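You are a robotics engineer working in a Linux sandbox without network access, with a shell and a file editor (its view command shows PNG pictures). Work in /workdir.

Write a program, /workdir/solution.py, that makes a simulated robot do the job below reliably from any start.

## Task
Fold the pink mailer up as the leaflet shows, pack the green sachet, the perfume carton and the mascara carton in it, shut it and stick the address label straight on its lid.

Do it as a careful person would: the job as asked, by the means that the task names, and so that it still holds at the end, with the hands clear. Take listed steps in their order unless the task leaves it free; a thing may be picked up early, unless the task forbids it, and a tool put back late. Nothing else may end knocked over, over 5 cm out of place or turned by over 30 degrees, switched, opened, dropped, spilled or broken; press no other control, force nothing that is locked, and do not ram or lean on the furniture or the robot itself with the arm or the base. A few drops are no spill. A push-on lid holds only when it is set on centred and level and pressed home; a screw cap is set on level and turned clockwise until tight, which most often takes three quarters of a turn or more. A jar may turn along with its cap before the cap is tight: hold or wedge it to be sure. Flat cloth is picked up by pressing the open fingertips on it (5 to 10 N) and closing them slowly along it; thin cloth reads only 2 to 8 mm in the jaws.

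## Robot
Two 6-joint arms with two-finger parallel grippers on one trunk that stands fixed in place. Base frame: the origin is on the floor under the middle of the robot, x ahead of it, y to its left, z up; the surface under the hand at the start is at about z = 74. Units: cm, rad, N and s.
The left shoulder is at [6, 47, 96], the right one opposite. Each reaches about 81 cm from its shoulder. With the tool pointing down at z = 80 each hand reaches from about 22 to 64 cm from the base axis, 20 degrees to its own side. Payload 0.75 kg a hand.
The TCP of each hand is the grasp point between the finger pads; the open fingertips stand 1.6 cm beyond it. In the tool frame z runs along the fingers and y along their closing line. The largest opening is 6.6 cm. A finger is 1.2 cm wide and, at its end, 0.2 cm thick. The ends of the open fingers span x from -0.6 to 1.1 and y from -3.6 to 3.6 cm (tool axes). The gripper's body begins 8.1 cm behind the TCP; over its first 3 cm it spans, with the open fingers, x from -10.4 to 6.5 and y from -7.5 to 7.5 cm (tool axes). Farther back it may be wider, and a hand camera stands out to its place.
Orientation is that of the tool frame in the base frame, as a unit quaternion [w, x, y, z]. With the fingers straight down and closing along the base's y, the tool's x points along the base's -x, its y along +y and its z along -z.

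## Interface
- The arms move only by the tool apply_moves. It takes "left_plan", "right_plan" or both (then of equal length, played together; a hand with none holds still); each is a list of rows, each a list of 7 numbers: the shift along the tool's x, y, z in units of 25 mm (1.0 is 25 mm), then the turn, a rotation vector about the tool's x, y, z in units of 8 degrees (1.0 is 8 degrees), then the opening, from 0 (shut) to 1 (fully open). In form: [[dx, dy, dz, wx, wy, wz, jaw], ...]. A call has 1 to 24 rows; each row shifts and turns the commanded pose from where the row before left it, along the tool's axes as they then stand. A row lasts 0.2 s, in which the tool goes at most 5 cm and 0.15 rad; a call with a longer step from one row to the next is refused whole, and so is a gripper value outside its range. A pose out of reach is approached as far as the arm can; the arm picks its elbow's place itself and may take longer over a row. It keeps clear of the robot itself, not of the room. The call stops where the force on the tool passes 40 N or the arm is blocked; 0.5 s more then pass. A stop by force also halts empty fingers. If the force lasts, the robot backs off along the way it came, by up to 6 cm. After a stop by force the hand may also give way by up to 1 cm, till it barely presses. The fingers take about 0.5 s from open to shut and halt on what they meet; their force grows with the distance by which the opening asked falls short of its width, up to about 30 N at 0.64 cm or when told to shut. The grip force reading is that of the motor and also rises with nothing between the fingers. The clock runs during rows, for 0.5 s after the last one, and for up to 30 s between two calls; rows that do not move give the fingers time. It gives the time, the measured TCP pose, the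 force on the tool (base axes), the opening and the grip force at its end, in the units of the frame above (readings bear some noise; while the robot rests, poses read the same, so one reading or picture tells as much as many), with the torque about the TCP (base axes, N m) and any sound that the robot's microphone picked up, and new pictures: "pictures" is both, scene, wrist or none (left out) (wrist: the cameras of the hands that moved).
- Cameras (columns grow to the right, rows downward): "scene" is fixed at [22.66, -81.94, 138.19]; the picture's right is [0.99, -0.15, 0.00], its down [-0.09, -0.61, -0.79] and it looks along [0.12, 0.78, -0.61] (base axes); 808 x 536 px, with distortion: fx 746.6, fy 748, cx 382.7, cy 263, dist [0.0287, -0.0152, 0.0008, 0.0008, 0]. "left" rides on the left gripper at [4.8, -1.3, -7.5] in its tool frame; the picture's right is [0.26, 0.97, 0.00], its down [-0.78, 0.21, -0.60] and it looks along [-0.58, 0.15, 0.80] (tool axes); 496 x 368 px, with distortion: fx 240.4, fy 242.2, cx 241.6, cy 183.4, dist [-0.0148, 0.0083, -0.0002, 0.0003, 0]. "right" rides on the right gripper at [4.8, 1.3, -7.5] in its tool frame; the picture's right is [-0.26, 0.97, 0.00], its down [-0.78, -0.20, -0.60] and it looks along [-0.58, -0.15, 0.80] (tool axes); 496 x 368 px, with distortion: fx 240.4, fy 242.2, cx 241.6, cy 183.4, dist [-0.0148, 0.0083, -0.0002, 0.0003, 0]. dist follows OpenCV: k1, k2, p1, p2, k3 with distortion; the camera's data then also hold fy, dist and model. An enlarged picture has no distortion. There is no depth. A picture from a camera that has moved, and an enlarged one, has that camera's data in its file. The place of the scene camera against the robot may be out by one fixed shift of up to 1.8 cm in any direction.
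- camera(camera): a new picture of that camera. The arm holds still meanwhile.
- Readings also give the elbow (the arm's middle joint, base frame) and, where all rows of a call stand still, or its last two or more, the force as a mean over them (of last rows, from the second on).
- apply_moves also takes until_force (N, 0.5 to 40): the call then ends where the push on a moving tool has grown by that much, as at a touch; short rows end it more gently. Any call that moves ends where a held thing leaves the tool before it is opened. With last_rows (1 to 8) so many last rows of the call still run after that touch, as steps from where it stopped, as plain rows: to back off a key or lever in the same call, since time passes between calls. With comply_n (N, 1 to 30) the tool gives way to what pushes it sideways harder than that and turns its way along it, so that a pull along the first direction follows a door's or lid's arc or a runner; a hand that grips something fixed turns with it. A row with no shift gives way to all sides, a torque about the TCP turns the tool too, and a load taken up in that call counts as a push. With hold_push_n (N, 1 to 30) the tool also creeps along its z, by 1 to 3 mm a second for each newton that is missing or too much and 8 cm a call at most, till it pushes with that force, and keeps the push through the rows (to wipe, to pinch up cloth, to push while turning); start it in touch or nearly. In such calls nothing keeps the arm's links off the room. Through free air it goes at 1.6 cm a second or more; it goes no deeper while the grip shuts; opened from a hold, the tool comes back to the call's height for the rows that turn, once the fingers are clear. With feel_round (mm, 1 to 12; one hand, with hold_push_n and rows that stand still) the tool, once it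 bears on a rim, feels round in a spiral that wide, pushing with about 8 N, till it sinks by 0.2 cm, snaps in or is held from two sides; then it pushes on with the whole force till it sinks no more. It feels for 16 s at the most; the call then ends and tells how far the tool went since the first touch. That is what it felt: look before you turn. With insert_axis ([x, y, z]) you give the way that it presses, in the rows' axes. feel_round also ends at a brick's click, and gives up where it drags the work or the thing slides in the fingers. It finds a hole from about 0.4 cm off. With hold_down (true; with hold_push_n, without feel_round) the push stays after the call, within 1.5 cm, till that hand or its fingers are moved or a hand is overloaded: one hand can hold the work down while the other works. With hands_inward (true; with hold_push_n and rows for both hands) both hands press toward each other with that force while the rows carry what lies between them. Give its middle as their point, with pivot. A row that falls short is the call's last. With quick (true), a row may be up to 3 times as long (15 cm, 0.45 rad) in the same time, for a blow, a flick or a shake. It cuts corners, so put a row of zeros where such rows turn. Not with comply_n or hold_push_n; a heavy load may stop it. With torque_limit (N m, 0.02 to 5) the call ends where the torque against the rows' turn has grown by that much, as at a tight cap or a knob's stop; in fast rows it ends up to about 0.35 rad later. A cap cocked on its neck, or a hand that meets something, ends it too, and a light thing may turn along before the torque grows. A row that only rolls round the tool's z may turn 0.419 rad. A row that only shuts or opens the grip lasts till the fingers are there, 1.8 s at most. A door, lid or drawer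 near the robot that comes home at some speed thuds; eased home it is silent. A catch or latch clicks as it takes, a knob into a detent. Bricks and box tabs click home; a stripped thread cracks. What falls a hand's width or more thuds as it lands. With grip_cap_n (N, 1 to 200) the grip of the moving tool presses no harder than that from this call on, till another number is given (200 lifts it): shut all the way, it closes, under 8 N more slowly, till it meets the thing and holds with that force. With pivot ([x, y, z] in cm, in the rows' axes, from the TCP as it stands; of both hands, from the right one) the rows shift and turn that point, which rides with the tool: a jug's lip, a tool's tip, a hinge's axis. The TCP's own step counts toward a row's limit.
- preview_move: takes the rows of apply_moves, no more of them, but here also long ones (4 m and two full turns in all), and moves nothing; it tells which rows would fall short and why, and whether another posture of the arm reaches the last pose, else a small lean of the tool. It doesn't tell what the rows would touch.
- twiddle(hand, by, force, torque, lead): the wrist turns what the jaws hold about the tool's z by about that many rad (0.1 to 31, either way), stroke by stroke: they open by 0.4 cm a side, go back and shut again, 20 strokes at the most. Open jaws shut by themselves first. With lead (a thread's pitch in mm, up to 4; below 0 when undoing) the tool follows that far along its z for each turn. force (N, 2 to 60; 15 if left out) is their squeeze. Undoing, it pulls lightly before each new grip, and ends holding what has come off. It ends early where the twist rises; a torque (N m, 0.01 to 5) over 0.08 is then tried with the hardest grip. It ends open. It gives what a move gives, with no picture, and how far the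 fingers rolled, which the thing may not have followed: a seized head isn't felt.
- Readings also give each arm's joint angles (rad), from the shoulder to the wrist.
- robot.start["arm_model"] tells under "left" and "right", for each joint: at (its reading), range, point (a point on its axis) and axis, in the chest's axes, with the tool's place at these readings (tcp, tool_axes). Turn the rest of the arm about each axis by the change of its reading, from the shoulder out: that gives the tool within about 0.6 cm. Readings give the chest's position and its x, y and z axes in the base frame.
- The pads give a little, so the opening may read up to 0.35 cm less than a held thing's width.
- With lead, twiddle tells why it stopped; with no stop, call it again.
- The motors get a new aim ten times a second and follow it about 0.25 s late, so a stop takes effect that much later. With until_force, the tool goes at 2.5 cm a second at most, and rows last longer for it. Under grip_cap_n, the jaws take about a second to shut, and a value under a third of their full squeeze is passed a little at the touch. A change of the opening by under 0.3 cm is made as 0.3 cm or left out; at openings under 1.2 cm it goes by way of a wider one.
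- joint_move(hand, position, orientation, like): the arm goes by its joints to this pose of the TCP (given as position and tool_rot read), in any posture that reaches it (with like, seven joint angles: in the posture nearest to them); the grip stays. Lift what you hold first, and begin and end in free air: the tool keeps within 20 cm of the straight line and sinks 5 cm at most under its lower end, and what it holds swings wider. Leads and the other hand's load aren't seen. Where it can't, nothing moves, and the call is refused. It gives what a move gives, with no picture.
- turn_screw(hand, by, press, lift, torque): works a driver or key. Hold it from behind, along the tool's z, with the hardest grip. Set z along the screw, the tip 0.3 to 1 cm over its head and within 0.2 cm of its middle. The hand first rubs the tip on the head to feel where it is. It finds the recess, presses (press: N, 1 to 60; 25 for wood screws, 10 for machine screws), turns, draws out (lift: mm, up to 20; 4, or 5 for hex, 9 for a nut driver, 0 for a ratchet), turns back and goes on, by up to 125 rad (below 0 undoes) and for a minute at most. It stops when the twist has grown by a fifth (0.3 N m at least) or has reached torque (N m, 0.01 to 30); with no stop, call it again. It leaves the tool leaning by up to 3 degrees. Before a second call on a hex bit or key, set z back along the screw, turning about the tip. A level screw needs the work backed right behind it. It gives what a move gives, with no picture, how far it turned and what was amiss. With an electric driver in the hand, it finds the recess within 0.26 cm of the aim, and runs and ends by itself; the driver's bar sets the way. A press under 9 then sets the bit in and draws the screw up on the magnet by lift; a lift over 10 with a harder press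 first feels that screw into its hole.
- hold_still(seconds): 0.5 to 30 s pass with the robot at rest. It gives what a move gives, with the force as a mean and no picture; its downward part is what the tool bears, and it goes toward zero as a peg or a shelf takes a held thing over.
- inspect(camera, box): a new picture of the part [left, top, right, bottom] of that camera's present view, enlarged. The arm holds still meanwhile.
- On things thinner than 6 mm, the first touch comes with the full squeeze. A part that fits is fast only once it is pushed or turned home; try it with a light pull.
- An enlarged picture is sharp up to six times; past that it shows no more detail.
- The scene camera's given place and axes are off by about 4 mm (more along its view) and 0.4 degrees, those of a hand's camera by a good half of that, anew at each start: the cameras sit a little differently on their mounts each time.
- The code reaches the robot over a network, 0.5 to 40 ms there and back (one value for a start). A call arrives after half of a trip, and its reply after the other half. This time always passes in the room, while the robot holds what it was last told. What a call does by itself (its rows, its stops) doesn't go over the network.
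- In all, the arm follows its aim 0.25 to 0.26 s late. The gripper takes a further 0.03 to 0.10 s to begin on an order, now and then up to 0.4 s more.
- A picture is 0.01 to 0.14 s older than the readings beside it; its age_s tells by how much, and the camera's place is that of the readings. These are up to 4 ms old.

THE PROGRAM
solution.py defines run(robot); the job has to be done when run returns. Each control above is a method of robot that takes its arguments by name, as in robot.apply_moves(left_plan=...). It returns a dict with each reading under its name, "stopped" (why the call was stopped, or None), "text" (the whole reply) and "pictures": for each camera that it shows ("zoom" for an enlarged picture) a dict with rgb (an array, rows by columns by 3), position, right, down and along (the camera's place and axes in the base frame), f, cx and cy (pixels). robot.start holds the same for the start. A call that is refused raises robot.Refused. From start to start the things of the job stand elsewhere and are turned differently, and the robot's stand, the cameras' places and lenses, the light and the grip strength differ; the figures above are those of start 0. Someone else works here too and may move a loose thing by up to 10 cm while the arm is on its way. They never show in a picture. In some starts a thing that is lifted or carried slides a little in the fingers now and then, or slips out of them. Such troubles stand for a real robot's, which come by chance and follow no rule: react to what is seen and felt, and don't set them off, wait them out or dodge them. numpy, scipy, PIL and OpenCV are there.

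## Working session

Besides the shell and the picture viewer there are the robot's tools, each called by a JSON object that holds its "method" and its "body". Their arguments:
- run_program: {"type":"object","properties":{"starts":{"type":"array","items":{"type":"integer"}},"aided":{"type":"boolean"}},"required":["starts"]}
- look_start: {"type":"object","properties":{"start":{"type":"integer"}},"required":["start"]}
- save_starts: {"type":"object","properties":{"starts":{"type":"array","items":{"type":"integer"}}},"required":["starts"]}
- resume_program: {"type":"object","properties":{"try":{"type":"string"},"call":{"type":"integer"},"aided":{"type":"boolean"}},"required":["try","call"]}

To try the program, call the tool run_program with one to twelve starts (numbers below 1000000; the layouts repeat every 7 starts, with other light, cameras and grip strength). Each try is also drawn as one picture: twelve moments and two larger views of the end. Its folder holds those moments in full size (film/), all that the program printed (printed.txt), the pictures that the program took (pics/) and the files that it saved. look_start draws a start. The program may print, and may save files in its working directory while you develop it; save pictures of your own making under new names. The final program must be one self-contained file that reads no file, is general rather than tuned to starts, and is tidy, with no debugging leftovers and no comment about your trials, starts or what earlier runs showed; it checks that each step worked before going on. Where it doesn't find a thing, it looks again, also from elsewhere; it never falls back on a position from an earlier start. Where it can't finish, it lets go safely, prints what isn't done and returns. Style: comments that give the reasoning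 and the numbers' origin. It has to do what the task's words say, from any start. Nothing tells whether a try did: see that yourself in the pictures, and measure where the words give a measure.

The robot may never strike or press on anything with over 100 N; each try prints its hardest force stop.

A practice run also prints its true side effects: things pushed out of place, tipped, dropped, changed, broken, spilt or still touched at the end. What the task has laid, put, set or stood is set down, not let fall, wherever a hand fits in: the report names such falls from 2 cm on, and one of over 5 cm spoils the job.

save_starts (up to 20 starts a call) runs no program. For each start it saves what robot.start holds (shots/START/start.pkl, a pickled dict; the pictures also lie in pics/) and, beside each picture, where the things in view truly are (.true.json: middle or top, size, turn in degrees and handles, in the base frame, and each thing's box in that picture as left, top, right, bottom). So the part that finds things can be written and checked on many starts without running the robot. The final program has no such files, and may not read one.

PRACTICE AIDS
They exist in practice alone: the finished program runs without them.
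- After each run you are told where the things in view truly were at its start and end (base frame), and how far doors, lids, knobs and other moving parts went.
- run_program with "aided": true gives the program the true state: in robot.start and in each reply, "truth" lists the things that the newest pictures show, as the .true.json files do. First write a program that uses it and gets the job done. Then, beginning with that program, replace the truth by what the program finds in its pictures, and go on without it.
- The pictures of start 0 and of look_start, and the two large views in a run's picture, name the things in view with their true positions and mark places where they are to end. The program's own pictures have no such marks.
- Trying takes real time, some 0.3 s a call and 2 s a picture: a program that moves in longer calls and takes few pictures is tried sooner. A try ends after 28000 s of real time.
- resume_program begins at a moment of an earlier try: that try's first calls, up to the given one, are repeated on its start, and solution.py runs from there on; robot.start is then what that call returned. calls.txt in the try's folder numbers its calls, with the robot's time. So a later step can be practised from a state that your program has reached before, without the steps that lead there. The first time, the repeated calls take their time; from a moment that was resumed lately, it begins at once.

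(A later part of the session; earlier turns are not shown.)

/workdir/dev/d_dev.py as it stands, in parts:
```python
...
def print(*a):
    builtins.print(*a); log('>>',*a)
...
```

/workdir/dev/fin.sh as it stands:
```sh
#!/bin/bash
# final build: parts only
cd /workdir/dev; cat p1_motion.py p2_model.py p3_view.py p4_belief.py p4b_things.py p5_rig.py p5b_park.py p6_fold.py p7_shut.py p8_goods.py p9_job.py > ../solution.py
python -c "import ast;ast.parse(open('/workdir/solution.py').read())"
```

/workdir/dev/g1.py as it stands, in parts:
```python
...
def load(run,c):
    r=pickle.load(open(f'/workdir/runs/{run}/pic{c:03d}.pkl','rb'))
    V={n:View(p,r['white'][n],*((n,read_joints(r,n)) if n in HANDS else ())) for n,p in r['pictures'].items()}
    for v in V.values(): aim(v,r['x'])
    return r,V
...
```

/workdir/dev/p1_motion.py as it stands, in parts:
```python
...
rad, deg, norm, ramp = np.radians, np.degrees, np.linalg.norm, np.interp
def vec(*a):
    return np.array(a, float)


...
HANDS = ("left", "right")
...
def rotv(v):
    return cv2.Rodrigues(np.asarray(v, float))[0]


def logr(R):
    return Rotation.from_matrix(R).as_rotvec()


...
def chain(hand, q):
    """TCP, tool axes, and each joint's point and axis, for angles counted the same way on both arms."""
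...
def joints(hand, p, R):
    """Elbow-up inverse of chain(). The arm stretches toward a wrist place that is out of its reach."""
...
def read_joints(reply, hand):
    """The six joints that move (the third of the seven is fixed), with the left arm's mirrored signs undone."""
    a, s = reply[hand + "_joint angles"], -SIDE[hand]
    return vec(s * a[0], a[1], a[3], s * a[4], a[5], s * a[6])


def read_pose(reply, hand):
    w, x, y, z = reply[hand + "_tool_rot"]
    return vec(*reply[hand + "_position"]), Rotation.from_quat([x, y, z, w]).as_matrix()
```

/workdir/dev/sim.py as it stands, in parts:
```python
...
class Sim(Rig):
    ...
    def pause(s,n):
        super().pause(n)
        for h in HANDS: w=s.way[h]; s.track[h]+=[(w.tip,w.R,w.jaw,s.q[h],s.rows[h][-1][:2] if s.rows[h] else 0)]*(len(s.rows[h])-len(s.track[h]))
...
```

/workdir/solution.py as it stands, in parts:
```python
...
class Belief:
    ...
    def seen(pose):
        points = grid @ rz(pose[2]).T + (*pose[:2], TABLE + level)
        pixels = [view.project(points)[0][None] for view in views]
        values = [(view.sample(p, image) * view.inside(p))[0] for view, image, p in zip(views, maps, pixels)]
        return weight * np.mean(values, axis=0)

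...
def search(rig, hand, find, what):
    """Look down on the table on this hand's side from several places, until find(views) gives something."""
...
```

```bash
cd /workdir/dev; cat > _t.py <<'EOF'
exec(open('p1_motion.py').read())
from itertools import product
p=vec(26.92,-16.6,79.26); w,x,y,z=0.35,-0.526,0.731,0.256
R=Rotation.from_quat([x,y,z,w]).as_matrix(); print(R.round(2))
B={'rail':((-3.6,-7.5,-10.3),(2.5,7.5,-7.5)),'cube':((2.5,-2.4,-9.2),(6.2,2.4,-6.8)),'brkt':((-11.5,-2.5,-14),(-6.5,2.5,-9.5)),'motor':((-3.3,-3.3,-22),(3.3,3.3,-10))}
for n,(lo,hi) in B.items():
    C=np.array(list(product(*zip(lo,hi))))@R.T+p
    d=norm(np.maximum(C[:,::2]-vec(17.5,83.3),0),axis=1); print(n,d.min().round(2),C[d.argmin()].round(1), C[C[:,0].argmin()].round(1))
EOF
python _t.py; LIM=4 python sim.py 2 0 9 2>&1 | grep -E 'stand|==' | python -c "
import sys,re
for l in sys.stdin:
    print(l.strip() if l.startswith('==') else l.split(' [')[0]+' '+' '.join(re.findall(r'\[[^\]]*stand[^\]]*\]',l)))"
```

```text
[[-0.2  -0.95  0.24]
 [-0.59  0.31  0.74]
 [-0.78  0.01 -0.62]]
rail 0.0 [ 17.5 -21.3  82. ] [ 16.8 -23.4  83.8]
cube 3.66 [ 21.2 -26.3  80.2] [ 21.2 -26.3  80.2]
brkt 9.24 [ 23.5 -19.   90.3] [ 22.5 -22.4  93.1]
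motor 3.2 [ 20.7 -24.9  82.9] [ 17.8 -33.9  90.4]
== 0 find the blank t 12
pry:136<lift_edge rows 8 [l rail-stand 2.8@6]
pry:140<lift_edge rows 4 [l rail-stand 3.0@0]
lift_edge:167<crease_front rows 8 [l rail-stand 3.8@2]
raise_back:256<achieve rows 8 [r rail-stand 2.2@4]
raise_back:260<achieve rows 4 [r rail-stand 3.2@0]
raise_back:260<achieve rows 4 [r rail-stand 3.2@0]
raise_back:260<achieve rows 2 [l motor-stand 3.9@1] [r rail-stand 3.2@0]
raise_back:266<achieve rows 11 [r rail-stand 3.2@0]
park:27<withdraw rows 32 [r rail-stand 3.2@0]
pry:136<raise_front rows 9 [l rail-stand 3.2@8]
pry:140<raise_front rows 4 [l rail-stand 3.2@0]
== 1 raise the front and back walls t 157
fold_ear:325<fold_ears rows 9 [l rail-stand 2.6@4]
fold_ear:325<fold_ears rows 10 [r rail-stand 1.9@4]
== 2 fold the ears in t 251
== 3 lock the right side wall t 339
== 4 lock the left side wall t 446
== 5 pack the green sachet t 484
== 6 pack the perfume carton t 520
== 7 pack the mascara carton t 557
crease_flap:32<crease_top rows 18 [l motor-stand 0.8@17]
crease_flap:39<crease_top rows 44 [l motor-stand 1.4@0]
shut_lid:135<achieve rows 3 [l rail-stand 2.2@2]
shut_lid:139<achieve rows 7 [l rail-stand 2.6@0]
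== 8 shut the mailer t 644
stick_label:249<stick_label rows 13 [l rail-stand 1.4@12]
stick_label:255<stick_label rows 53 [l rail-stand 2.7@0]
== 9 stick the label on t 692
```

```bash
cd /workdir/dev; cat > _dump.py <<'EOF'
_play=Sim.play; NEAR=[]
HULL={'rail':((-3.6,-7.5,-10.3),(2.5,7.5,-7.5)),'cube':((2.5,-2.4,-9.2),(6.2,2.4,-6.8)),'brkt':((-11.5,-2.5,-14),(-6.5,2.5,-9.5)),'motor':((-3.3,-3.3,-22),(3.3,3.3,-10))}
def hull(p,A): return {n:round(float(norm(np.maximum((cloud(lo,hi,1)@A.T+p)[:,::2]-vec(17.5,83.3),0),axis=1).min()),2) for n,(lo,hi) in HULL.items()}
def play(s,*a,**k):
    s.pause(0)
    fr=sys._getframe(1); fr=fr.f_back if fr.f_code.co_name in('look','glance') else fr
    for h in HANDS:
        if s.rows[h]:
            d=[min(hull(p,A).values()) for p,A,_ in s.rows[h]]; i=int(np.argmin(d))
            if d[i]<3.3: NEAR.append((f'{fr.f_code.co_name}:{fr.f_lineno}',h,s.rows[h][i][0].round(2).tolist(),logr(s.rows[h][i][1]).round(4).tolist(),s.rows[h][i][2])); json.dump(NEAR,open('_near.json','w'))
    s.quiet=True; _play(s,*a,**k)
Sim.play=play
EOF
EXTRA=_dump.py python sim.py 2 0 9 | tail -1; python - <<'EOF'
import json
N=json.load(open('/workdir/dev/_near.json')); seen=set(); M=[]
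for n in N:
    k=(n[1],tuple(round(x) for x in n[2]))
    if k not in seen: seen.add(k); M.append(n); print(n)
open('/workdir/dev/_prev.py','w').write('NEAR='+repr(M)+'''
from itertools import product
HULL={'rail':((-3.6,-7.5,-10.3),(2.5,7.5,-7.5)),'cube':((2.5,-2.4,-9.2),(6.2,2.4,-6.8)),'brkt':((-11.5,-2.5,-14),(-6.5,2.5,-9.5)),'motor':((-3.3,-3.3,-22),(3.3,3.3,-10))}
def cloud(lo,hi,d=1.0): return np.array(list(product(*[np.linspace(a,b,max(2,int((b-a)/d)+1)) for a,b in zip(lo,hi)])))
def hull(p,A): return {n:round(float(norm(np.maximum((cloud(lo,hi,1)@A.T+p)[:,::2]-vec(17.5,83.3),0),axis=1).min()),2) for n,(lo,hi) in HULL.items()}
def run(robot):
    for name,hand,p,r,jaw in NEAR:
        p,A=vec(*p),rotv(r); p0,A0=read_pose(robot.start,hand); q0=read_joints(robot.start,hand); s=p+vec(4,0,3); q1=joints(hand,s,A)
        poses=[(p0,A0)]+[chain(hand,q0+(q1-q0)*t)[:2] for t in np.linspace(0,1,7)[1:]]+[(p+vec(1.5-.5*i,0,0),A) for i in range(17)]
        rows=[[*map(float,(b-a)@Ra/2.5),*map(float,deg(logr(Ra.T@Rb))/8),jaw] for (a,Ra),(b,Rb) in zip(poses,poses[1:])]
        t=robot.preview_move(**{hand+'_plan':rows})['text']
        m=re.search(r'row (\\d+)',t)
        print(name,hand,hull(p,A),'|',t[:230].replace('\\n',' / '))
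        if m and int(m[1])>6: print('    first short at dx',1.5-.5*(int(m[1])-7),hull(*poses[int(m[1])]))
''')
EOF
cat p1_motion.py _prev.py > ../solution.py
```

```text
== 9 stick the label on t 692
['pry:136', 'left', [28.11, 4.03, 75.93], [2.1868, 2.1834, 0.1053], 1.0]
['pry:140', 'left', [28.18, 4.94, 74.05], [2.2056, 2.2113, 0.1182], 1.0]
['lift_edge:167', 'left', [28.27, 3.96, 76.99], [2.1846, 2.1813, 0.1035], 1.0]
['raise_back:256', 'right', [31.46, 2.53, 78.4], [-2.0029, 1.6286, -0.5322], 0.0]
['raise_back:260', 'left', [31.69, 9.6, 78.08], [1.3354, -2.2195, 1.6634], 0.0]
['pry:136', 'left', [28.27, -1.29, 75.87], [2.1861, 2.1835, 0.1065], 1.0]
['pry:140', 'left', [28.6, -0.53, 73.87], [2.2075, 2.2046, 0.118], 1.0]
['fold_ear:325', 'left', [30.12, 19.1, 80.26], [1.2887, 1.8959, -0.6362], 0.8]
['fold_ear:325', 'right', [29.55, -17.11, 79.97], [-1.2885, 1.896, 0.6368], 0.8]
['crease_flap:32', 'left', [39.29, 2.34, 90.18], [1.2565, 0.8699, 1.0719], 0.0]
['crease_flap:39', 'left', [38.85, 2.41, 90.76], [1.2768, 0.8817, 1.0651], 0.0]
['shut_lid:135', 'left', [32.29, 4.27, 82.46], [1.8551, 1.443, 0.3445], 0.5408935087684791]
['shut_lid:139', 'left', [32.08, 3.47, 83.05], [1.8749, 1.5129, 0.3673], 0.5826706265634582]
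['stick_label:249', 'left', [28.14, 3.77, 84.45], [1.2067, -2.1853, 1.5862], 0.21212121212121213]
['stick_label:255', 'left', [28.57, 5.89, 86.19], [1.2114, -2.1647, 1.5841], 0.21212121212121213]
```

{"method": "resume_program", "body": {"try": "071_start207", "call": 1}}

```text
start 207: the program ran to its end; ended at 3 s after 15 calls; force stops 0; side effects: none; picture: runs/073_start207/film.png
truly, at the start (base frame, cm): pink mailer middle [35.2, 2.4, 74.1], turned -67.0 degrees; green sachet middle [48.5, -32.4, 78.4], turned -75.0 degrees; pink mailer inside top [35.6, 2.5, 74.3], turned -67.0 degrees; perfume carton middle [41.2, -34.3, 77.2], turned -73.0 degrees; mascara carton middle [33.9, -36.2, 77.2], turned -67.0 degrees; address label middle [34.3, 39.5, 81.5], turned -99.0 degrees; sample block middle [40.7, -34.5, 75.2], turned -75.0 degrees; pink mailer back wall middle [43.3, 5.9, 74.1], turned to -0.0 degrees (shut 90.0, open 0.0); pink mailer left outer wall middle [30.3, 13.8, 74.1], turned to -0.0 degrees (shut 90.0, open 0.0); pink mailer front wall middle [27.2, -1.1, 74.1], turned to 0.0 degrees (shut 90.0, open 0.0); pink mailer left back ear middle [38.6, 16.4, 74.1], turned to 0.0 degrees (shut 90.0, open 0.0); pink mailer left front ear middle [22.7, 9.5, 74.1], turned to -0.0 degrees (shut 90.0, open 0.0); pink mailer left wall top middle [28.9, 17.0, 74.1], turned to 0.0 degrees (shut 90.0, open 0.0); pink mailer right outer wall middle [40.2, -9.1, 74.1], turned to -0.0 degrees (shut 90.0, open 0.0); pink mailer right back ear middle [47.8, -4.7, 74.1], turned to 0.0 degrees (shut 90.0, open 0.0); pink mailer left inner wall middle [27.5, 20.2, 74.1], turned to 0.0 degrees (shut 90.0, open 0.0)
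truly, at the end (base frame, cm): pink mailer middle [35.2, 2.4, 74.1], turned -67.0 degrees; green sachet middle [48.5, -32.4, 78.4], turned -75.0 degrees; pink mailer inside top [35.6, 2.5, 74.3], turned -67.0 degrees; perfume carton middle [41.2, -34.3, 77.2], turned -73.0 degrees; mascara carton middle [33.9, -36.2, 77.2], turned -67.0 degrees; address label middle [34.3, 39.5, 81.5], turned -99.0 degrees; pink mailer left back ear middle [38.6, 16.4, 74.1], turned to 0.0 degrees (shut 90.0, open 0.0); pink mailer right wall top middle [41.6, -12.3, 74.1], turned to 0.0 degrees (shut 90.0, open 0.0); pink mailer right outer wall middle [40.2, -9.1, 74.1], turned to -0.0 degrees (shut 90.0, open 0.0); pink mailer right inner wall middle [42.9, -15.5, 74.1], turned to 0.0 degrees (shut 90.0, open 0.0); pink mailer left lid wing middle [47.1, 19.0, 74.1], turned to 0.0 degrees (shut 90.0, open 0.0); pink mailer right front ear middle [31.9, -11.6, 74.1], turned to -0.0 degrees (shut 90.0, open 0.0); pink mailer left outer wall middle [30.3, 13.8, 74.1], turned to -0.0 degrees (shut 90.0, open 0.0); pink mailer left wall top middle [28.9, 17.0, 74.1], turned to 0.0 degrees (shut 90.0, open 0.0); pink mailer right back ear middle [47.8, -4.7, 74.1], turned to 0.0 degrees (shut 90.0, open 0.0); pink mailer back wall middle [43.3, 5.9, 74.1], turned to -0.0 degrees (shut 90.0, open 0.0)
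truly, parts that move: pink mailer back wall turns from 90 (shut) to 0 (open) degrees: -0 at the start, -0 to -0 on the way, -0 at the end; pink mailer left outer wall turns from 90 (shut) to 0 (open) degrees: -0 at the start, -0 to -0 on the way, -0 at the end; pink mailer front wall turns from 90 (shut) to 0 (open) degrees: 0 at the start, 0 to 0 on the way, 0 at the end; pink mailer left back ear turns from 90 (shut) to 0 (open) degrees: 0 at the start, 0 to 0 on the way, 0 at the end; pink mailer left front ear turns from 90 (shut) to 0 (open) degrees: -0 at the start, -0 to -0 on the way, -0 at the end; pink mailer left wall top turns from 90 (shut) to 0 (open) degrees: 0 at the start, 0 to 0 on the way, 0 at the end; pink mailer right outer wall turns from 90 (shut) to 0 (open) degrees: -0 at the start, -0 to -0 on the way, -0 at the end; pink mailer right back ear turns from 90 (shut) to 0 (open) degrees: 0 at the start, 0 to 0 on the way, 0 at the end
 tool turned by [0.0, 0.524, 0.0] rad abou
    first short at dx -5.0 {'rail': 0.0, 'cube': 2.73, 'brkt': 2.99, 'motor': 2.75}
pry:140 left {'rail': 2.93, 'cube': 8.09, 'brkt': 7.91, 'motor': 7.14} | left hand would fall short: row 18, 19, 20, 21, 22, 23 (row 18: the arm would meet the robot's body; short by 0.8 cm and 0.0 rad; no clear posture reaches the last pose from here; it does with the tool turned by [0.0, 0.524, 0.0] 
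    first short at dx -4.0 {'rail': 0.0, 'cube': 4.09, 'brkt': 3.93, 'motor': 3.14}
fold_ear:325 left {'rail': 2.29, 'cube': 6.28, 'brkt': 11.83, 'motor': 5.35} | left hand would fall short: row 19, 20, 21, 22, 23 (row 19: joint 6 at its end (1 is at the shoulder); short by 0.7 cm and 0.017 rad; no clear posture reaches the last pose from here; it does with the tool turned by [-0.105, 0.279
    first short at dx -4.5 {'rail': 0.0, 'cube': 1.78, 'brkt': 8.97, 'motor': 1.36}
fold_ear:325 right {'rail': 1.65, 'cube': 5.71, 'brkt': 11.21, 'motor': 4.72} | right hand would fall short: row 17, 18, 19, 20, 21, 22, 23 (row 17: the arm would meet the robot's body; short by 0.6 cm and 0.017 rad; no clear posture reaches the last pose from here; it does with the tool turned by [-0.262, 0.
    first short at dx -3.5 {'rail': 0.0, 'cube': 2.21, 'brkt': 8.94, 'motor': 1.58}
crease_flap:32 left {'rail': 11.65, 'cube': 14.58, 'brkt': 5.86, 'motor': 0.7} | every row is in reach
crease_flap:39 left {'rail': 11.21, 'cube': 14.29, 'brkt': 5.72, 'motor': 1.54} | every row is in reach
shut_lid:135 left {'rail': 2.63, 'cube': 8.84, 'brkt': 7.29, 'motor': 6.84} | left hand would fall short: row 21, 22, 23 (row 21: the arm would meet the robot's body; short by 0.6 cm and 0.0 rad; no clear posture reaches the last pose from here; it does with the tool turned by [0.087, 0.244, -0.07] rad abou
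    first short at dx -5.5 {'rail': 0.0, 'cube': 4.22, 'brkt': 5.4, 'motor': 3.5}
shut_lid:139 left {'rail': 3.22, 'cube': 9.01, 'brkt': 8.05, 'motor': 7.47} | every row is in reach
stick_label:249 left {'rail': 1.45, 'cube': 6.28, 'brkt': 9.08, 'motor': 5.73} | left hand would fall short: row 17, 18, 19, 20, 21, 22, 23 (row 17: the arm would meet the robot's body; short by 0.4 cm and 0.0 rad; no clear posture reaches the last pose from here; it does with the tool turned by [0.175, 0.122,
    first short at dx -3.5 {'rail': 0.0, 'cube': 4.09, 'brkt': 5.65, 'motor': 3.45}
stick_label:255 left {'rail': 2.9, 'cube': 7.91, 'brkt': 9.86, 'motor': 7.34} | every row is in reach
```

```bash
cd /workdir/dev; ./fin.sh; cat d_dev.py | head -70; grep -c "prying the front" ../runs/06[789]_*/printed.txt; f=$(grep -l "prying the front" ../runs/069_*/printed.txt | head -1); d=$(dirname $f); echo $d; n=$(grep -n "passed its limit" $d/log.txt | head -1 | cut -d: -f1); sed -n "$((n-14)),$((n+3))p" $d/log.txt | cut -c1-330
```

```text
SHORT={n:(n[0].upper() if n[0] in 'lr' and ' ' in n else '')+{'front':'F','back':'B','lid':'Lid','flap':'Flap','outer':'o','top':'t','inner':'i','front ear':'fe','back ear':'be','wing':'w','floor':''}[n.split(' ',1)[1] if ' ' in n else n] for n in NAMES}
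def fmt(v): return ' '.join(f'{a:.1f}' for a in v)
def angles(st,seen=NAMES,old=None): return ' '.join(f'{SHORT[n]}{"=" if n in seen else "?"}{deg(st[5+i]):.0f}' for i,n in enumerate(NAMES) if i and (abs(deg(st[5+i]))>1.5 if old is None else abs(deg(st[5+i]-old[5+i]))>1))
import sys,builtins
LOG=None
def log(*a):
    global LOG
    if LOG is None: LOG=open('log.txt','a')
    builtins.print(*a,file=LOG,flush=True)
def print(*a):
    builtins.print(*a); log('>>',*a)
def caller():
    f=sys._getframe(2); out=[]
    while f and len(out)<2:
        if f.f_code.co_name not in('play','look','glance','call','<lambda>'): out.append(f.f_code.co_name)
        f=f.f_back
    return '<'.join(out)
Plain=Rig
class Dev(Plain):
    """logs the estimate beside the truth; resumable"""
    shown=None; job=0
    def __init__(s,robot):
        s.n=0; s.hist=[]; s.true=np.zeros(22); s.things={}
        super().__init__(robot)
        if robot.start['clock']>0:
            best=None
            for f in sorted(glob.glob('/workdir/runs/*/hist3.pkl'))[-100:]:
                for e in pickle.load(open(f,'rb')):
                    d=abs(e[0]-robot.start['clock'])*.02+np.abs(np.array(e[1])-robot.start['left_position']).sum()+np.abs(np.array(e[2])-robot.start['right_position']).sum()
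                    if best is None or d<=best[0]: best=(d,e)
            d=pickle.loads(best[1][3]); print('resume',round(best[0],2),best[1][4])
            s.belief.__dict__.update(d.pop('belief')); s.way={h:Way(*w) for h,w in d.pop('way').items()}; s.__dict__.update(d)
        s.upd()
    def upd(s):
        if 'truth' in s.last:
            s.true=truth_state(s.last['truth'],s.true)
    def mark(s,name):
        d={k:v for k,v in s.__dict__.items() if k not in('robot','last','belief','way','hist','rows')}
        d.update(belief=dict(s.belief.__dict__),way={h:tuple(w) for h,w in s.way.items()},job=s.job)
        s.hist.append((s.last['clock'],s.last['left_position'],s.last['right_position'],pickle.dumps(d),name)); pickle.dump(s.hist,open('hist3.pkl','wb'))
        log('== mark',name,'call',s.n,'t',s.last['clock'])
    def call(s,name,**k):
        r=super().call(name,**k); s.n+=1; s.upd()
        if r.get('pictures'):
            pickle.dump({**{k:v for k,v in s.last.items() if k!='arm_model'},'x':s.belief.x.copy(),'belief':dict(s.belief.__dict__),'white':s.white,'true':s.true.copy(),'where':caller()},open(f'pic{s.n:03d}.pkl','wb'))
        extra=[l for l in r['text'].split('\n') if any(w in l for w in('short','stopped','sound','click','heard'))]
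        if extra: log('  !!',extra)
        if name=='apply_moves':
            o,B=s.frame(); line=f"{s.n} {s.last['clock']:.0f} {caller()}"
            for h in HANDS:
                if np.abs(np.array(k[h+'_plan'])[:,:6]).sum()>1e-6 or abs(k[h+'_plan'][-1][6]-s.jaw[h])>.01: line+=f" {h[0]} {fmt((s.pose(h)[0]-o)@B*vec(1,SIDE[h],1))} F {' '.join('%.0f'%f for f in s.last[h+'_wrist_force']@B*vec(1,SIDE[h],1))} w{s.last[h+'_grip_width']:.1f}/{s.last[h+'_gripper_force']:.0f};"
            if 'truth' in s.last:
                m=[t for t in s.last['truth'] if t['name']=='pink mailer']
                seen=[TN.get(t['name'][12:]) for t in s.last['truth']]; old=s.shown
                s.shown=s.true.copy() if old is None else np.where(abs(deg(s.true-old))>1,s.true,old)
                line+=' '+angles(s.true,seen,old)+' | '+fmt(s.true[:3]*vec(1,1,57.3))+' '.join(f" z{t['centre'][2]} t{t['tilt']}" for t in m if t['tilt'] or t['centre'][2]>74.2)
                for t in s.last['truth']:
                    if not t['name'].startswith('pink mailer') and 'centre' in t:
                        now=np.r_[t['centre'],(t.get('yaw') or 0)/10,(t.get('tilt') or 0)/10]; was=s.things.get(t['name'])
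                        if was is not None and abs(now-was).max()>.3: line+=f" <{t['name'][:7]} {fmt((now[:3]-(*s.true[:2],74))@rz(s.true[2]))} y{t.get('yaw')} t{t.get('tilt')}>"
                        if was is None or abs(now-was).max()>.3: s.things[t['name']]=now
            log(line)
        return r
    def look(s,**k):
        t=time.process_time(); super().look(**k); x=s.belief.x
        if 'truth' in s.last:
            seen=[TN.get(t['name'][12:]) for t in s.last['truth']]
            log(f'   LOOK {time.process_time()-t:.1f}s pose err',fmt((x[:3]-s.true[:3])*vec(1,1,57.3)),'|',' '.join(f'{SHORT[n]} {deg(x[5+i]):.0f}/{deg(s.true[5+i]):.0f}{"" if n in seen else "?"}' for i,n in enumerate(NAMES) if i and abs(deg(x[5+i]-s.true[5+i]))>3),'| unseen',[SHORT[NAMES[p]] for p in s.belief.worked])
        else: log('   LOOK',fmt(x[:3]*vec(1,1,57.3)),angles(x),'| unseen',[SHORT[NAMES[p]] for p in s.belief.worked])
../runs/067_start120/printed.txt:0
../runs/067_start121/printed.txt:0
../runs/067_start122/printed.txt:1
../runs/067_start123/printed.txt:0
../runs/067_start124/printed.txt:0
../runs/067_start125/printed.txt:0
../runs/067_start126/printed.txt:0
../runs/068_start127/printed.txt:0
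../runs/068_start128/printed.txt:0
../runs/068_start129/printed.txt:1
../runs/068_start130/printed.txt:0
../runs/068_start131/printed.txt:0
../runs/068_start132/printed.txt:0
../runs/068_start133/printed.txt:0
../runs/069_start134/printed.txt:2
../runs/069_start135/printed.txt:1
../runs/069_start136/printed.txt:0
../runs/069_start137/printed.txt:0
../runs/069_start138/printed.txt:1
../runs/069_start139/printed.txt:0
../runs/069_start140/printed.txt:0
../runs/069_start134
>> done: find the blank 6 17
7 22 park<withdraw l -4.4 9.5 0.1 F -11 3 16 w0.0/17; r 4.4 15.0 0.2 F 9 2 10 w0.0/18;  | 35.6 -3.0 21.9
8 28 park<withdraw l -0.6 19.8 15.2 F 1 -0 -4 w3.1/0; r -0.6 19.9 14.9 F 0 -0 -4 w3.0/0;  | 37.7 0.2 2.9
9 30 park<withdraw l -2.2 23.1 17.1 F 6 -4 -1 w6.6/0; r -2.0 23.1 17.1 F 5 -4 -1 w6.6/0;  | 37.7 0.2 2.9
   LOOK 0.3s pose err 0.4 0.0 -0.0 |  | unseen []
== mark job1 call 9 t 29.8
10 36 park<withdraw l 3.2 13.1 5.4 F 0 1 -5 w0.0/18; r 3.1 12.6 5.4 F 2 -2 -4 w0.0/17;  | 38.1 1.2 -0.4
11 40 park<withdraw l -2.1 23.1 17.1 F 5 -4 -1 w6.6/0; r -2.0 23.1 17.1 F 6 -4 -1 w6.6/0;  | 38.1 1.2 -0.4
   LOOK 0.3s pose err 0.4 -0.0 -0.0 |  | unseen []
== mark job1 call 11 t 39.8
12 44 lift_edge<crease_front l -10.1 3.3 4.2 F -2 5 1 w6.6/0; r 4.6 -0.5 2.8 F -6 6 3 w0.0/18;  | 38.1 1.2 -0.3
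   LOOK 0.2s pose err 0.5 0.1 -0.2 |  | unseen []
13 46 pry<lift_edge l -10.1 3.3 0.3 F -4 6 10 w6.6/1; r 4.6 -0.6 0.2 F -3 2 18 w0.0/18;  | 38.1 1.2 -0.4
14 48 pry<lift_edge l -8.5 3.3 0.2 F -17 8 7 w6.6/1; r 4.5 -0.6 0.2 F 6 -1 18 w0.0/17;  | 38.1 1.2 -0.3
  !! ['stopped in row 6 (right hand): the force on the tool passed its limit at 40 N (the readings are from after the stop); the commanded pose is now the measured one']
15 50 pry<lift_edge l -8.3 3.3 1.1 F -2 3 2 w6.6/0; r 4.6 -0.5 0.2 F 1 -1 1 w0.0/18;  | 38.4 1.1 -0.3
>> prying the front panel again: stopped in row 6 (right hand): the force on the tool passed its limit at 40 N (the readings are from after the stop); the commanded pose is now the measured one
16 52 lift_edge<crease_front l -9.9 3.2 5.2 F 1 1 -5 w6.6/0; r 4.0 -0.4 2.9 F 7 -6 -4 w0.0/19;  | 38.1 0.8 -0.3
```

```bash
cd /workdir/runs; for d in 067_start12[0-3] 068_start12[7-9] 069_start13[4-9]; do echo $d; awk '/lift_edge<crease_front/{f=1} /crease_wing/{f=0} f' $d/log.txt | grep -E 'pry<|!!' | head -9 | cut -c1-170; done
```

```text
067_start120
13 46 pry<lift_edge l -10.0 3.1 0.2 F -2 1 8 w6.6/0; r 4.7 -0.3 0.2 F 0 0 18 w0.0/25;  | 38.0 1.4 -0.0
14 48 pry<lift_edge l -8.5 3.3 0.3 F -16 10 9 w6.6/0; r 4.7 -0.2 0.2 F 7 -2 18 w0.0/25;  | 38.0 1.4 -0.3
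15 50 pry<lift_edge l -8.3 3.3 2.0 F -14 2 -6 w6.6/0; r 4.7 -0.3 0.2 F 4 2 21 w0.0/25; F=14 | 38.1 1.4 0.0 z74.2 t1
16 51 pry<lift_edge l -7.7 3.1 3.3 F -13 3 -2 w6.6/1; r 4.8 -0.3 0.2 F 6 0 18 w0.0/25; F=29 | 38.2 1.3 0.3
067_start121
10 33 pry<lift_edge l -9.9 3.3 0.3 F -3 4 7 w6.6/0; r 4.5 -0.4 0.2 F -4 4 21 w0.0/20;  | 38.3 1.0 -0.3
11 34 pry<lift_edge l -8.5 3.3 0.3 F -17 11 10 w6.6/0; r 4.5 -0.3 0.1 F 4 1 20 w0.0/20;  | 38.3 1.0 -0.3
12 37 pry<lift_edge l -8.1 3.2 1.9 F -14 2 -6 w6.6/0; r 4.6 -0.3 0.2 F 3 3 21 w0.0/20; F=14 | 38.6 0.9 -0.1
13 38 pry<lift_edge l -7.4 3.3 3.5 F -12 4 -2 w6.6/0; r 4.7 -0.3 0.2 F 7 1 22 w0.0/19; F=31 | 38.6 0.9 -0.2
067_start122
10 33 pry<lift_edge l -10.0 3.2 0.1 F -3 6 9 w6.6/0; r 4.6 -0.4 0.1 F -5 4 20 w0.0/25;  | 38.9 0.8 1.1
11 34 pry<lift_edge l -8.5 3.4 0.2 F -16 10 6 w6.6/0; r 4.6 -0.4 0.2 F 5 -0 16 w0.0/25;  | 38.9 0.8 0.9
  !! ['stopped in row 6 (right hand): the force on the tool passed its limit at 40 N (the readings are from after the stop); the commanded pose is now the measured one']
12 36 pry<lift_edge l -8.2 3.2 1.4 F -1 2 2 w6.6/0; r 4.7 -0.3 0.2 F 0 -0 1 w0.0/25;  | 39.3 0.7 0.9
14 41 pry<lift_edge l -10.0 3.1 0.1 F -3 8 14 w6.6/0; r 4.3 -0.5 0.2 F -1 -0 15 w0.0/25;  | 39.1 0.5 0.9
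15 42 pry<lift_edge l -8.5 3.1 0.2 F -14 9 13 w6.6/1; r 4.2 -0.5 0.1 F 7 -2 15 w0.0/25;  | 39.1 0.5 1.0
16 44 pry<lift_edge l -8.2 3.3 1.3 F -14 -0 -6 w6.6/0; r 4.2 -0.5 0.1 F 7 -0 16 w0.0/25; F=10 | 39.3 0.6 0.0
17 46 pry<lift_edge l -8.0 3.5 2.3 F -12 2 -5 w6.6/0; r 4.3 -0.5 0.2 F 4 1 16 w0.0/25; F=16 B=1 | 39.3 0.6 0.0 z74.3 t1
19 50 pry<lift_edge l -10.2 3.2 0.2 F -4 7 15 w6.6/0; r 4.4 -0.4 0.1 F 2 0 16 w0.0/25;  | 39.4 0.6 -0.3
067_start123
13 46 pry<lift_edge l -9.8 3.1 0.3 F -1 1 8 w6.6/0; r 4.5 -0.3 0.3 F -4 5 21 w0.0/26;  | 38.5 0.9 -0.6
14 47 pry<lift_edge l -8.4 3.2 0.3 F -16 10 8 w6.6/0; r 4.5 -0.4 0.2 F 9 -2 17 w0.0/26;  | 38.5 0.9 -0.6
15 49 pry<lift_edge l -8.1 3.2 1.8 F -14 2 -5 w6.6/0; r 4.7 -0.4 0.4 F 7 1 19 w0.0/26; F=13 | 38.7 0.9 -1.0 z74.2 t1
16 51 pry<lift_edge l -7.3 3.3 3.7 F -12 2 -3 w6.6/0; r 4.6 -0.3 0.2 F 6 0 18 w0.0/26; F=33 | 38.7 0.9 -0.6
068_start127
13 47 pry<lift_edge l -10.3 3.0 0.2 F -2 1 9 w6.6/0; r 4.4 -0.4 0.2 F -2 2 22 w0.0/26;  | 38.5 0.9 -0.1
14 48 pry<lift_edge l -8.3 3.4 0.3 F -16 8 7 w6.6/0; r 4.5 -0.4 0.3 F 9 -2 20 w0.0/26;  | 38.6 1.0 -0.3
15 50 pry<lift_edge l -8.1 3.2 2.0 F -14 1 -6 w6.6/0; r 4.6 -0.4 0.3 F 3 3 21 w0.0/26; F=15 | 38.6 1.0 -0.2
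16 52 pry<lift_edge l -7.6 3.3 3.3 F -13 3 -2 w6.6/0; r 4.5 -0.4 0.3 F -1 4 21 w0.0/26; F=29 | 38.6 0.9 -0.1
068_start128
10 33 pry<lift_edge l -9.8 3.1 0.2 F -1 -1 8 w6.6/0; r 4.6 -0.4 0.2 F -3 3 22 w0.0/23;  | 38.3 1.0 0.3
11 35 pry<lift_edge l -8.4 3.4 0.3 F -15 8 8 w6.6/0; r 4.6 -0.3 0.2 F 2 4 20 w0.0/23;  | 38.3 1.0 0.1
12 37 pry<lift_edge l -8.1 3.3 1.9 F -15 1 -6 w6.6/0; r 4.7 -0.2 0.2 F 5 2 22 w0.0/23; F=14 | 38.4 1.0 0.6
13 38 pry<lift_edge l -7.5 3.2 3.5 F -13 4 -3 w6.6/1; r 4.7 -0.3 0.2 F 1 3 20 w0.0/23; F=31 | 38.4 1.0 0.6
068_start129
10 33 pry<lift_edge l -9.9 3.2 0.2 F -2 2 8 w6.6/0; r 4.3 -0.5 0.1 F -3 4 19 w0.0/16;  | 38.9 0.5 1.3
11 35 pry<lift_edge l -8.4 3.3 0.2 F -14 7 8 w6.6/0; r 4.4 -0.5 0.1 F 6 0 20 w0.0/16;  | 39.0 0.5 1.0
  !! ['stopped in row 5 (right hand): the force on the tool passed its limit at 40 N (the readings are from after the stop); the commanded pose is now the measured one']
12 36 pry<lift_edge l -8.2 3.2 0.6 F 1 -2 1 w6.6/0; r 4.4 -0.4 0.1 F -2 1 1 w0.0/16; F=1 | 39.3 0.5 0.8
14 41 pry<lift_edge l -10.1 3.3 0.2 F -2 6 11 w6.6/0; r 4.3 -0.4 0.1 F -6 4 18 w0.0/16;  | 39.1 0.3 0.9
15 42 pry<lift_edge l -8.5 3.3 0.3 F -15 9 10 w6.6/1; r 4.2 -0.5 0.1 F 4 1 16 w0.0/16;  | 39.1 0.3 1.1
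16 45 pry<lift_edge l -8.3 3.4 1.5 F -13 1 -6 w6.6/1; r 4.2 -0.5 0.1 F 7 1 17 w0.0/16; F=13 | 39.1 0.3 0.9
17 46 pry<lift_edge l -7.7 3.5 2.7 F -11 3 -5 w6.6/0; r 4.6 -0.4 0.2 F 9 -1 15 w0.0/16; F=17 B=3 | 39.5 0.3 0.0 z74.4 t3
19 51 pry<lift_edge l -10.3 3.2 0.2 F -4 7 12 w6.6/0; r 4.3 -0.5 0.1 F -5 4 16 w0.0/15;  | 39.4 0.2 0.0
069_start134
13 46 pry<lift_edge l -10.1 3.3 0.3 F -4 6 10 w6.6/1; r 4.6 -0.6 0.2 F -3 2 18 w0.0/18;  | 38.1 1.2 -0.4
14 48 pry<lift_edge l -8.5 3.3 0.2 F -17 8 7 w6.6/1; r 4.5 -0.6 0.2 F 6 -1 18 w0.0/17;  | 38.1 1.2 -0.3
  !! ['stopped in row 6 (right hand): the force on the tool passed its limit at 40 N (the readings are from after the stop); the commanded pose is now the measured one']
15 50 pry<lift_edge l -8.3 3.3 1.1 F -2 3 2 w6.6/0; r 4.6 -0.5 0.2 F 1 -1 1 w0.0/18;  | 38.4 1.1 -0.3
17 55 pry<lift_edge l -10.0 3.2 0.3 F -6 10 15 w6.6/1; r 4.2 -0.2 0.2 F -4 3 19 w0.0/18;  | 38.2 0.9 -0.2
18 56 pry<lift_edge l -8.4 3.0 0.3 F -16 10 12 w6.6/1; r 4.1 -0.2 0.2 F -1 7 21 w0.0/18;  | 38.2 0.9 -0.2
  !! ['stopped in row 4 (right hand): the force on the tool passed its limit at 40 N (the readings are from after the stop); the commanded pose is now the measured one']
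19 57 pry<lift_edge l -8.1 3.2 0.6 F -0 2 2 w6.6/0; r 4.3 -0.2 0.2 F -0 -1 2 w0.0/18; F=2 | 38.5 1.0 -0.9
21 62 pry<lift_edge l -10.1 3.1 0.3 F -3 4 13 w6.6/0; r 4.2 -0.2 0.2 F -5 6 20 w0.0/18;  | 38.3 0.7 -0.8
069_start135
10 33 pry<lift_edge l -9.8 3.1 0.3 F -0 -3 3 w6.6/0; r 4.6 -0.6 0.3 F -7 6 22 w0.0/25;  | 38.0 0.6 -0.0
11 34 pry<lift_edge l -8.5 3.3 0.2 F -14 7 15 w6.6/0; r 4.5 -0.6 0.3 F -1 7 22 w0.0/25;  | 38.0 0.6 -0.1
  !! ['stopped in row 6 (right hand): the force on the tool passed its limit at 40 N (the readings are from after the stop); the commanded pose is now the measured one']
12 36 pry<lift_edge l -7.9 3.5 1.2 F -2 6 2 w6.6/0; r 4.8 -0.6 0.3 F 1 -1 -1 w0.0/25;  | 38.6 0.6 -0.6
14 41 pry<lift_edge l -10.2 2.9 0.2 F -3 5 13 w6.6/0; r 4.4 -0.4 0.3 F -6 5 20 w0.0/25;  | 38.4 0.4 -0.5
15 42 pry<lift_edge l -8.6 2.7 0.2 F -15 10 16 w6.6/0; r 4.3 -0.3 0.2 F 3 3 19 w0.0/25;  | 38.4 0.4 -0.5
16 44 pry<lift_edge l -8.2 2.9 1.8 F -12 0 -6 w6.6/0; r 4.4 -0.3 0.2 F 6 -1 16 w0.0/25; F=13 | 38.5 0.5 -1.0 z74.2 t1
17 45 pry<lift_edge l -7.9 3.1 2.7 F -12 1 -6 w6.6/0; r 4.5 -0.3 0.3 F 11 -5 16 w0.0/26; F=18 B=2 | 38.6 0.5 -1.0 z74.3 t2
19 50 pry<lift_edge l -10.5 3.0 0.2 F -3 3 10 w6.6/0; r 4.3 -0.2 0.2 F -6 5 20 w0.0/25;  | 38.5 0.3 -1.3
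069_start136
10 33 pry<lift_edge l -10.2 3.0 0.2 F -2 2 9 w6.6/0; r 4.5 -0.4 0.2 F -4 4 21 w0.0/25;  | 38.9 0.8 1.1
11 34 pry<lift_edge l -8.3 3.5 0.2 F -15 7 8 w6.6/2; r 4.5 -0.4 0.1 F 5 2 19 w0.0/25;  | 39.0 0.8 0.7
12 37 pry<lift_edge l -8.0 3.4 2.1 F -14 3 -6 w6.6/2; r 4.6 -0.4 0.2 F 3 2 17 w0.0/24; F=14 B=1 | 39.1 0.7 1.0 z74.3 t1
13 38 pry<lift_edge l -7.5 3.4 3.4 F -11 3 -3 w6.6/1; r 4.7 -0.3 0.2 F 8 -2 16 w0.0/25; F=29 | 39.1 0.7 0.9
069_start137
13 46 pry<lift_edge l -9.8 2.9 0.3 F -1 2 9 w6.6/0; r 4.2 -0.4 0.1 F 1 1 18 w0.0/17;  | 38.2 0.4 0.9
14 47 pry<lift_edge l -8.5 3.0 0.3 F -16 9 9 w6.6/0; r 4.2 -0.4 0.2 F 4 -0 17 w0.0/17;  | 38.2 0.4 0.7
15 49 pry<lift_edge l -8.1 3.2 2.2 F -12 0 -5 w6.6/0; r 4.3 -0.4 0.2 F 3 6 20 w0.0/17; F=14 B=1 | 38.3 0.5 0.0 z74.3 t1
16 50 pry<lift_edge l -7.4 3.2 3.6 F -12 2 -3 w6.6/0; r 4.3 -0.4 0.2 F 5 0 16 w0.0/17; F=32 B=0 | 38.3 0.5 -0.0
069_start138
11 36 pry<lift_edge l -10.1 3.0 0.3 F -3 4 10 w6.6/0; r 4.2 -0.4 0.2 F -5 4 19 w0.0/16;  | 38.0 1.3 -1.6
  !! ['stopped in row 4 (right hand): the force on the tool passed its limit at 40 N (the readings are from after the stop); the commanded pose is now the measured one']
12 38 pry<lift_edge l -8.4 3.2 0.3 F 1 -3 2 w6.6/0; r 4.3 -0.4 0.2 F 0 -0 1 w0.0/15;  | 38.1 1.4 -1.9
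14 43 pry<lift_edge l -10.0 3.3 0.3 F -1 -1 14 w6.6/0; r 4.3 -0.3 0.2 F -4 4 20 w0.0/16;  | 37.8 1.0 -1.9
15 44 pry<lift_edge l -8.5 3.4 0.4 F -14 7 9 w6.6/0; r 4.3 -0.3 0.2 F 9 -5 18 w0.0/16;  | 37.8 1.0 -1.9
16 46 pry<lift_edge l -8.3 3.4 1.9 F -15 5 -4 w6.6/0; r 4.4 -0.2 0.2 F 7 -0 19 w0.0/16; F=14 | 37.8 1.0 -2.0
17 48 pry<lift_edge l -7.7 3.5 3.4 F -13 4 -3 w6.6/0; r 4.4 -0.3 0.2 F 9 -2 19 w0.0/16; F=29 | 37.8 1.0 -2.0
069_start139
10 34 pry<lift_edge l -9.9 3.1 0.4 F -4 4 9 w6.6/0; r 4.4 -0.5 0.1 F -6 5 19 w0.0/25;  | 38.0 1.2 -1.6
11 35 pry<lift_edge l -8.5 3.3 0.3 F -16 9 8 w6.6/0; r 4.5 -0.5 0.1 F 7 -1 17 w0.0/25;  | 38.0 1.2 -1.8
12 37 pry<lift_edge l -8.2 3.3 2.0 F -14 2 -6 w6.6/0; r 4.5 -0.5 0.2 F 6 -0 18 w0.0/25; F=14 | 38.1 1.2 -2.0 z74.2 t1
13 38 pry<lift_edge l -7.5 3.3 3.4 F -12 2 -3 w6.6/1; r 4.6 -0.4 0.2 F 7 -2 16 w0.0/26; F=29 | 38.2 1.2 -2.1
```

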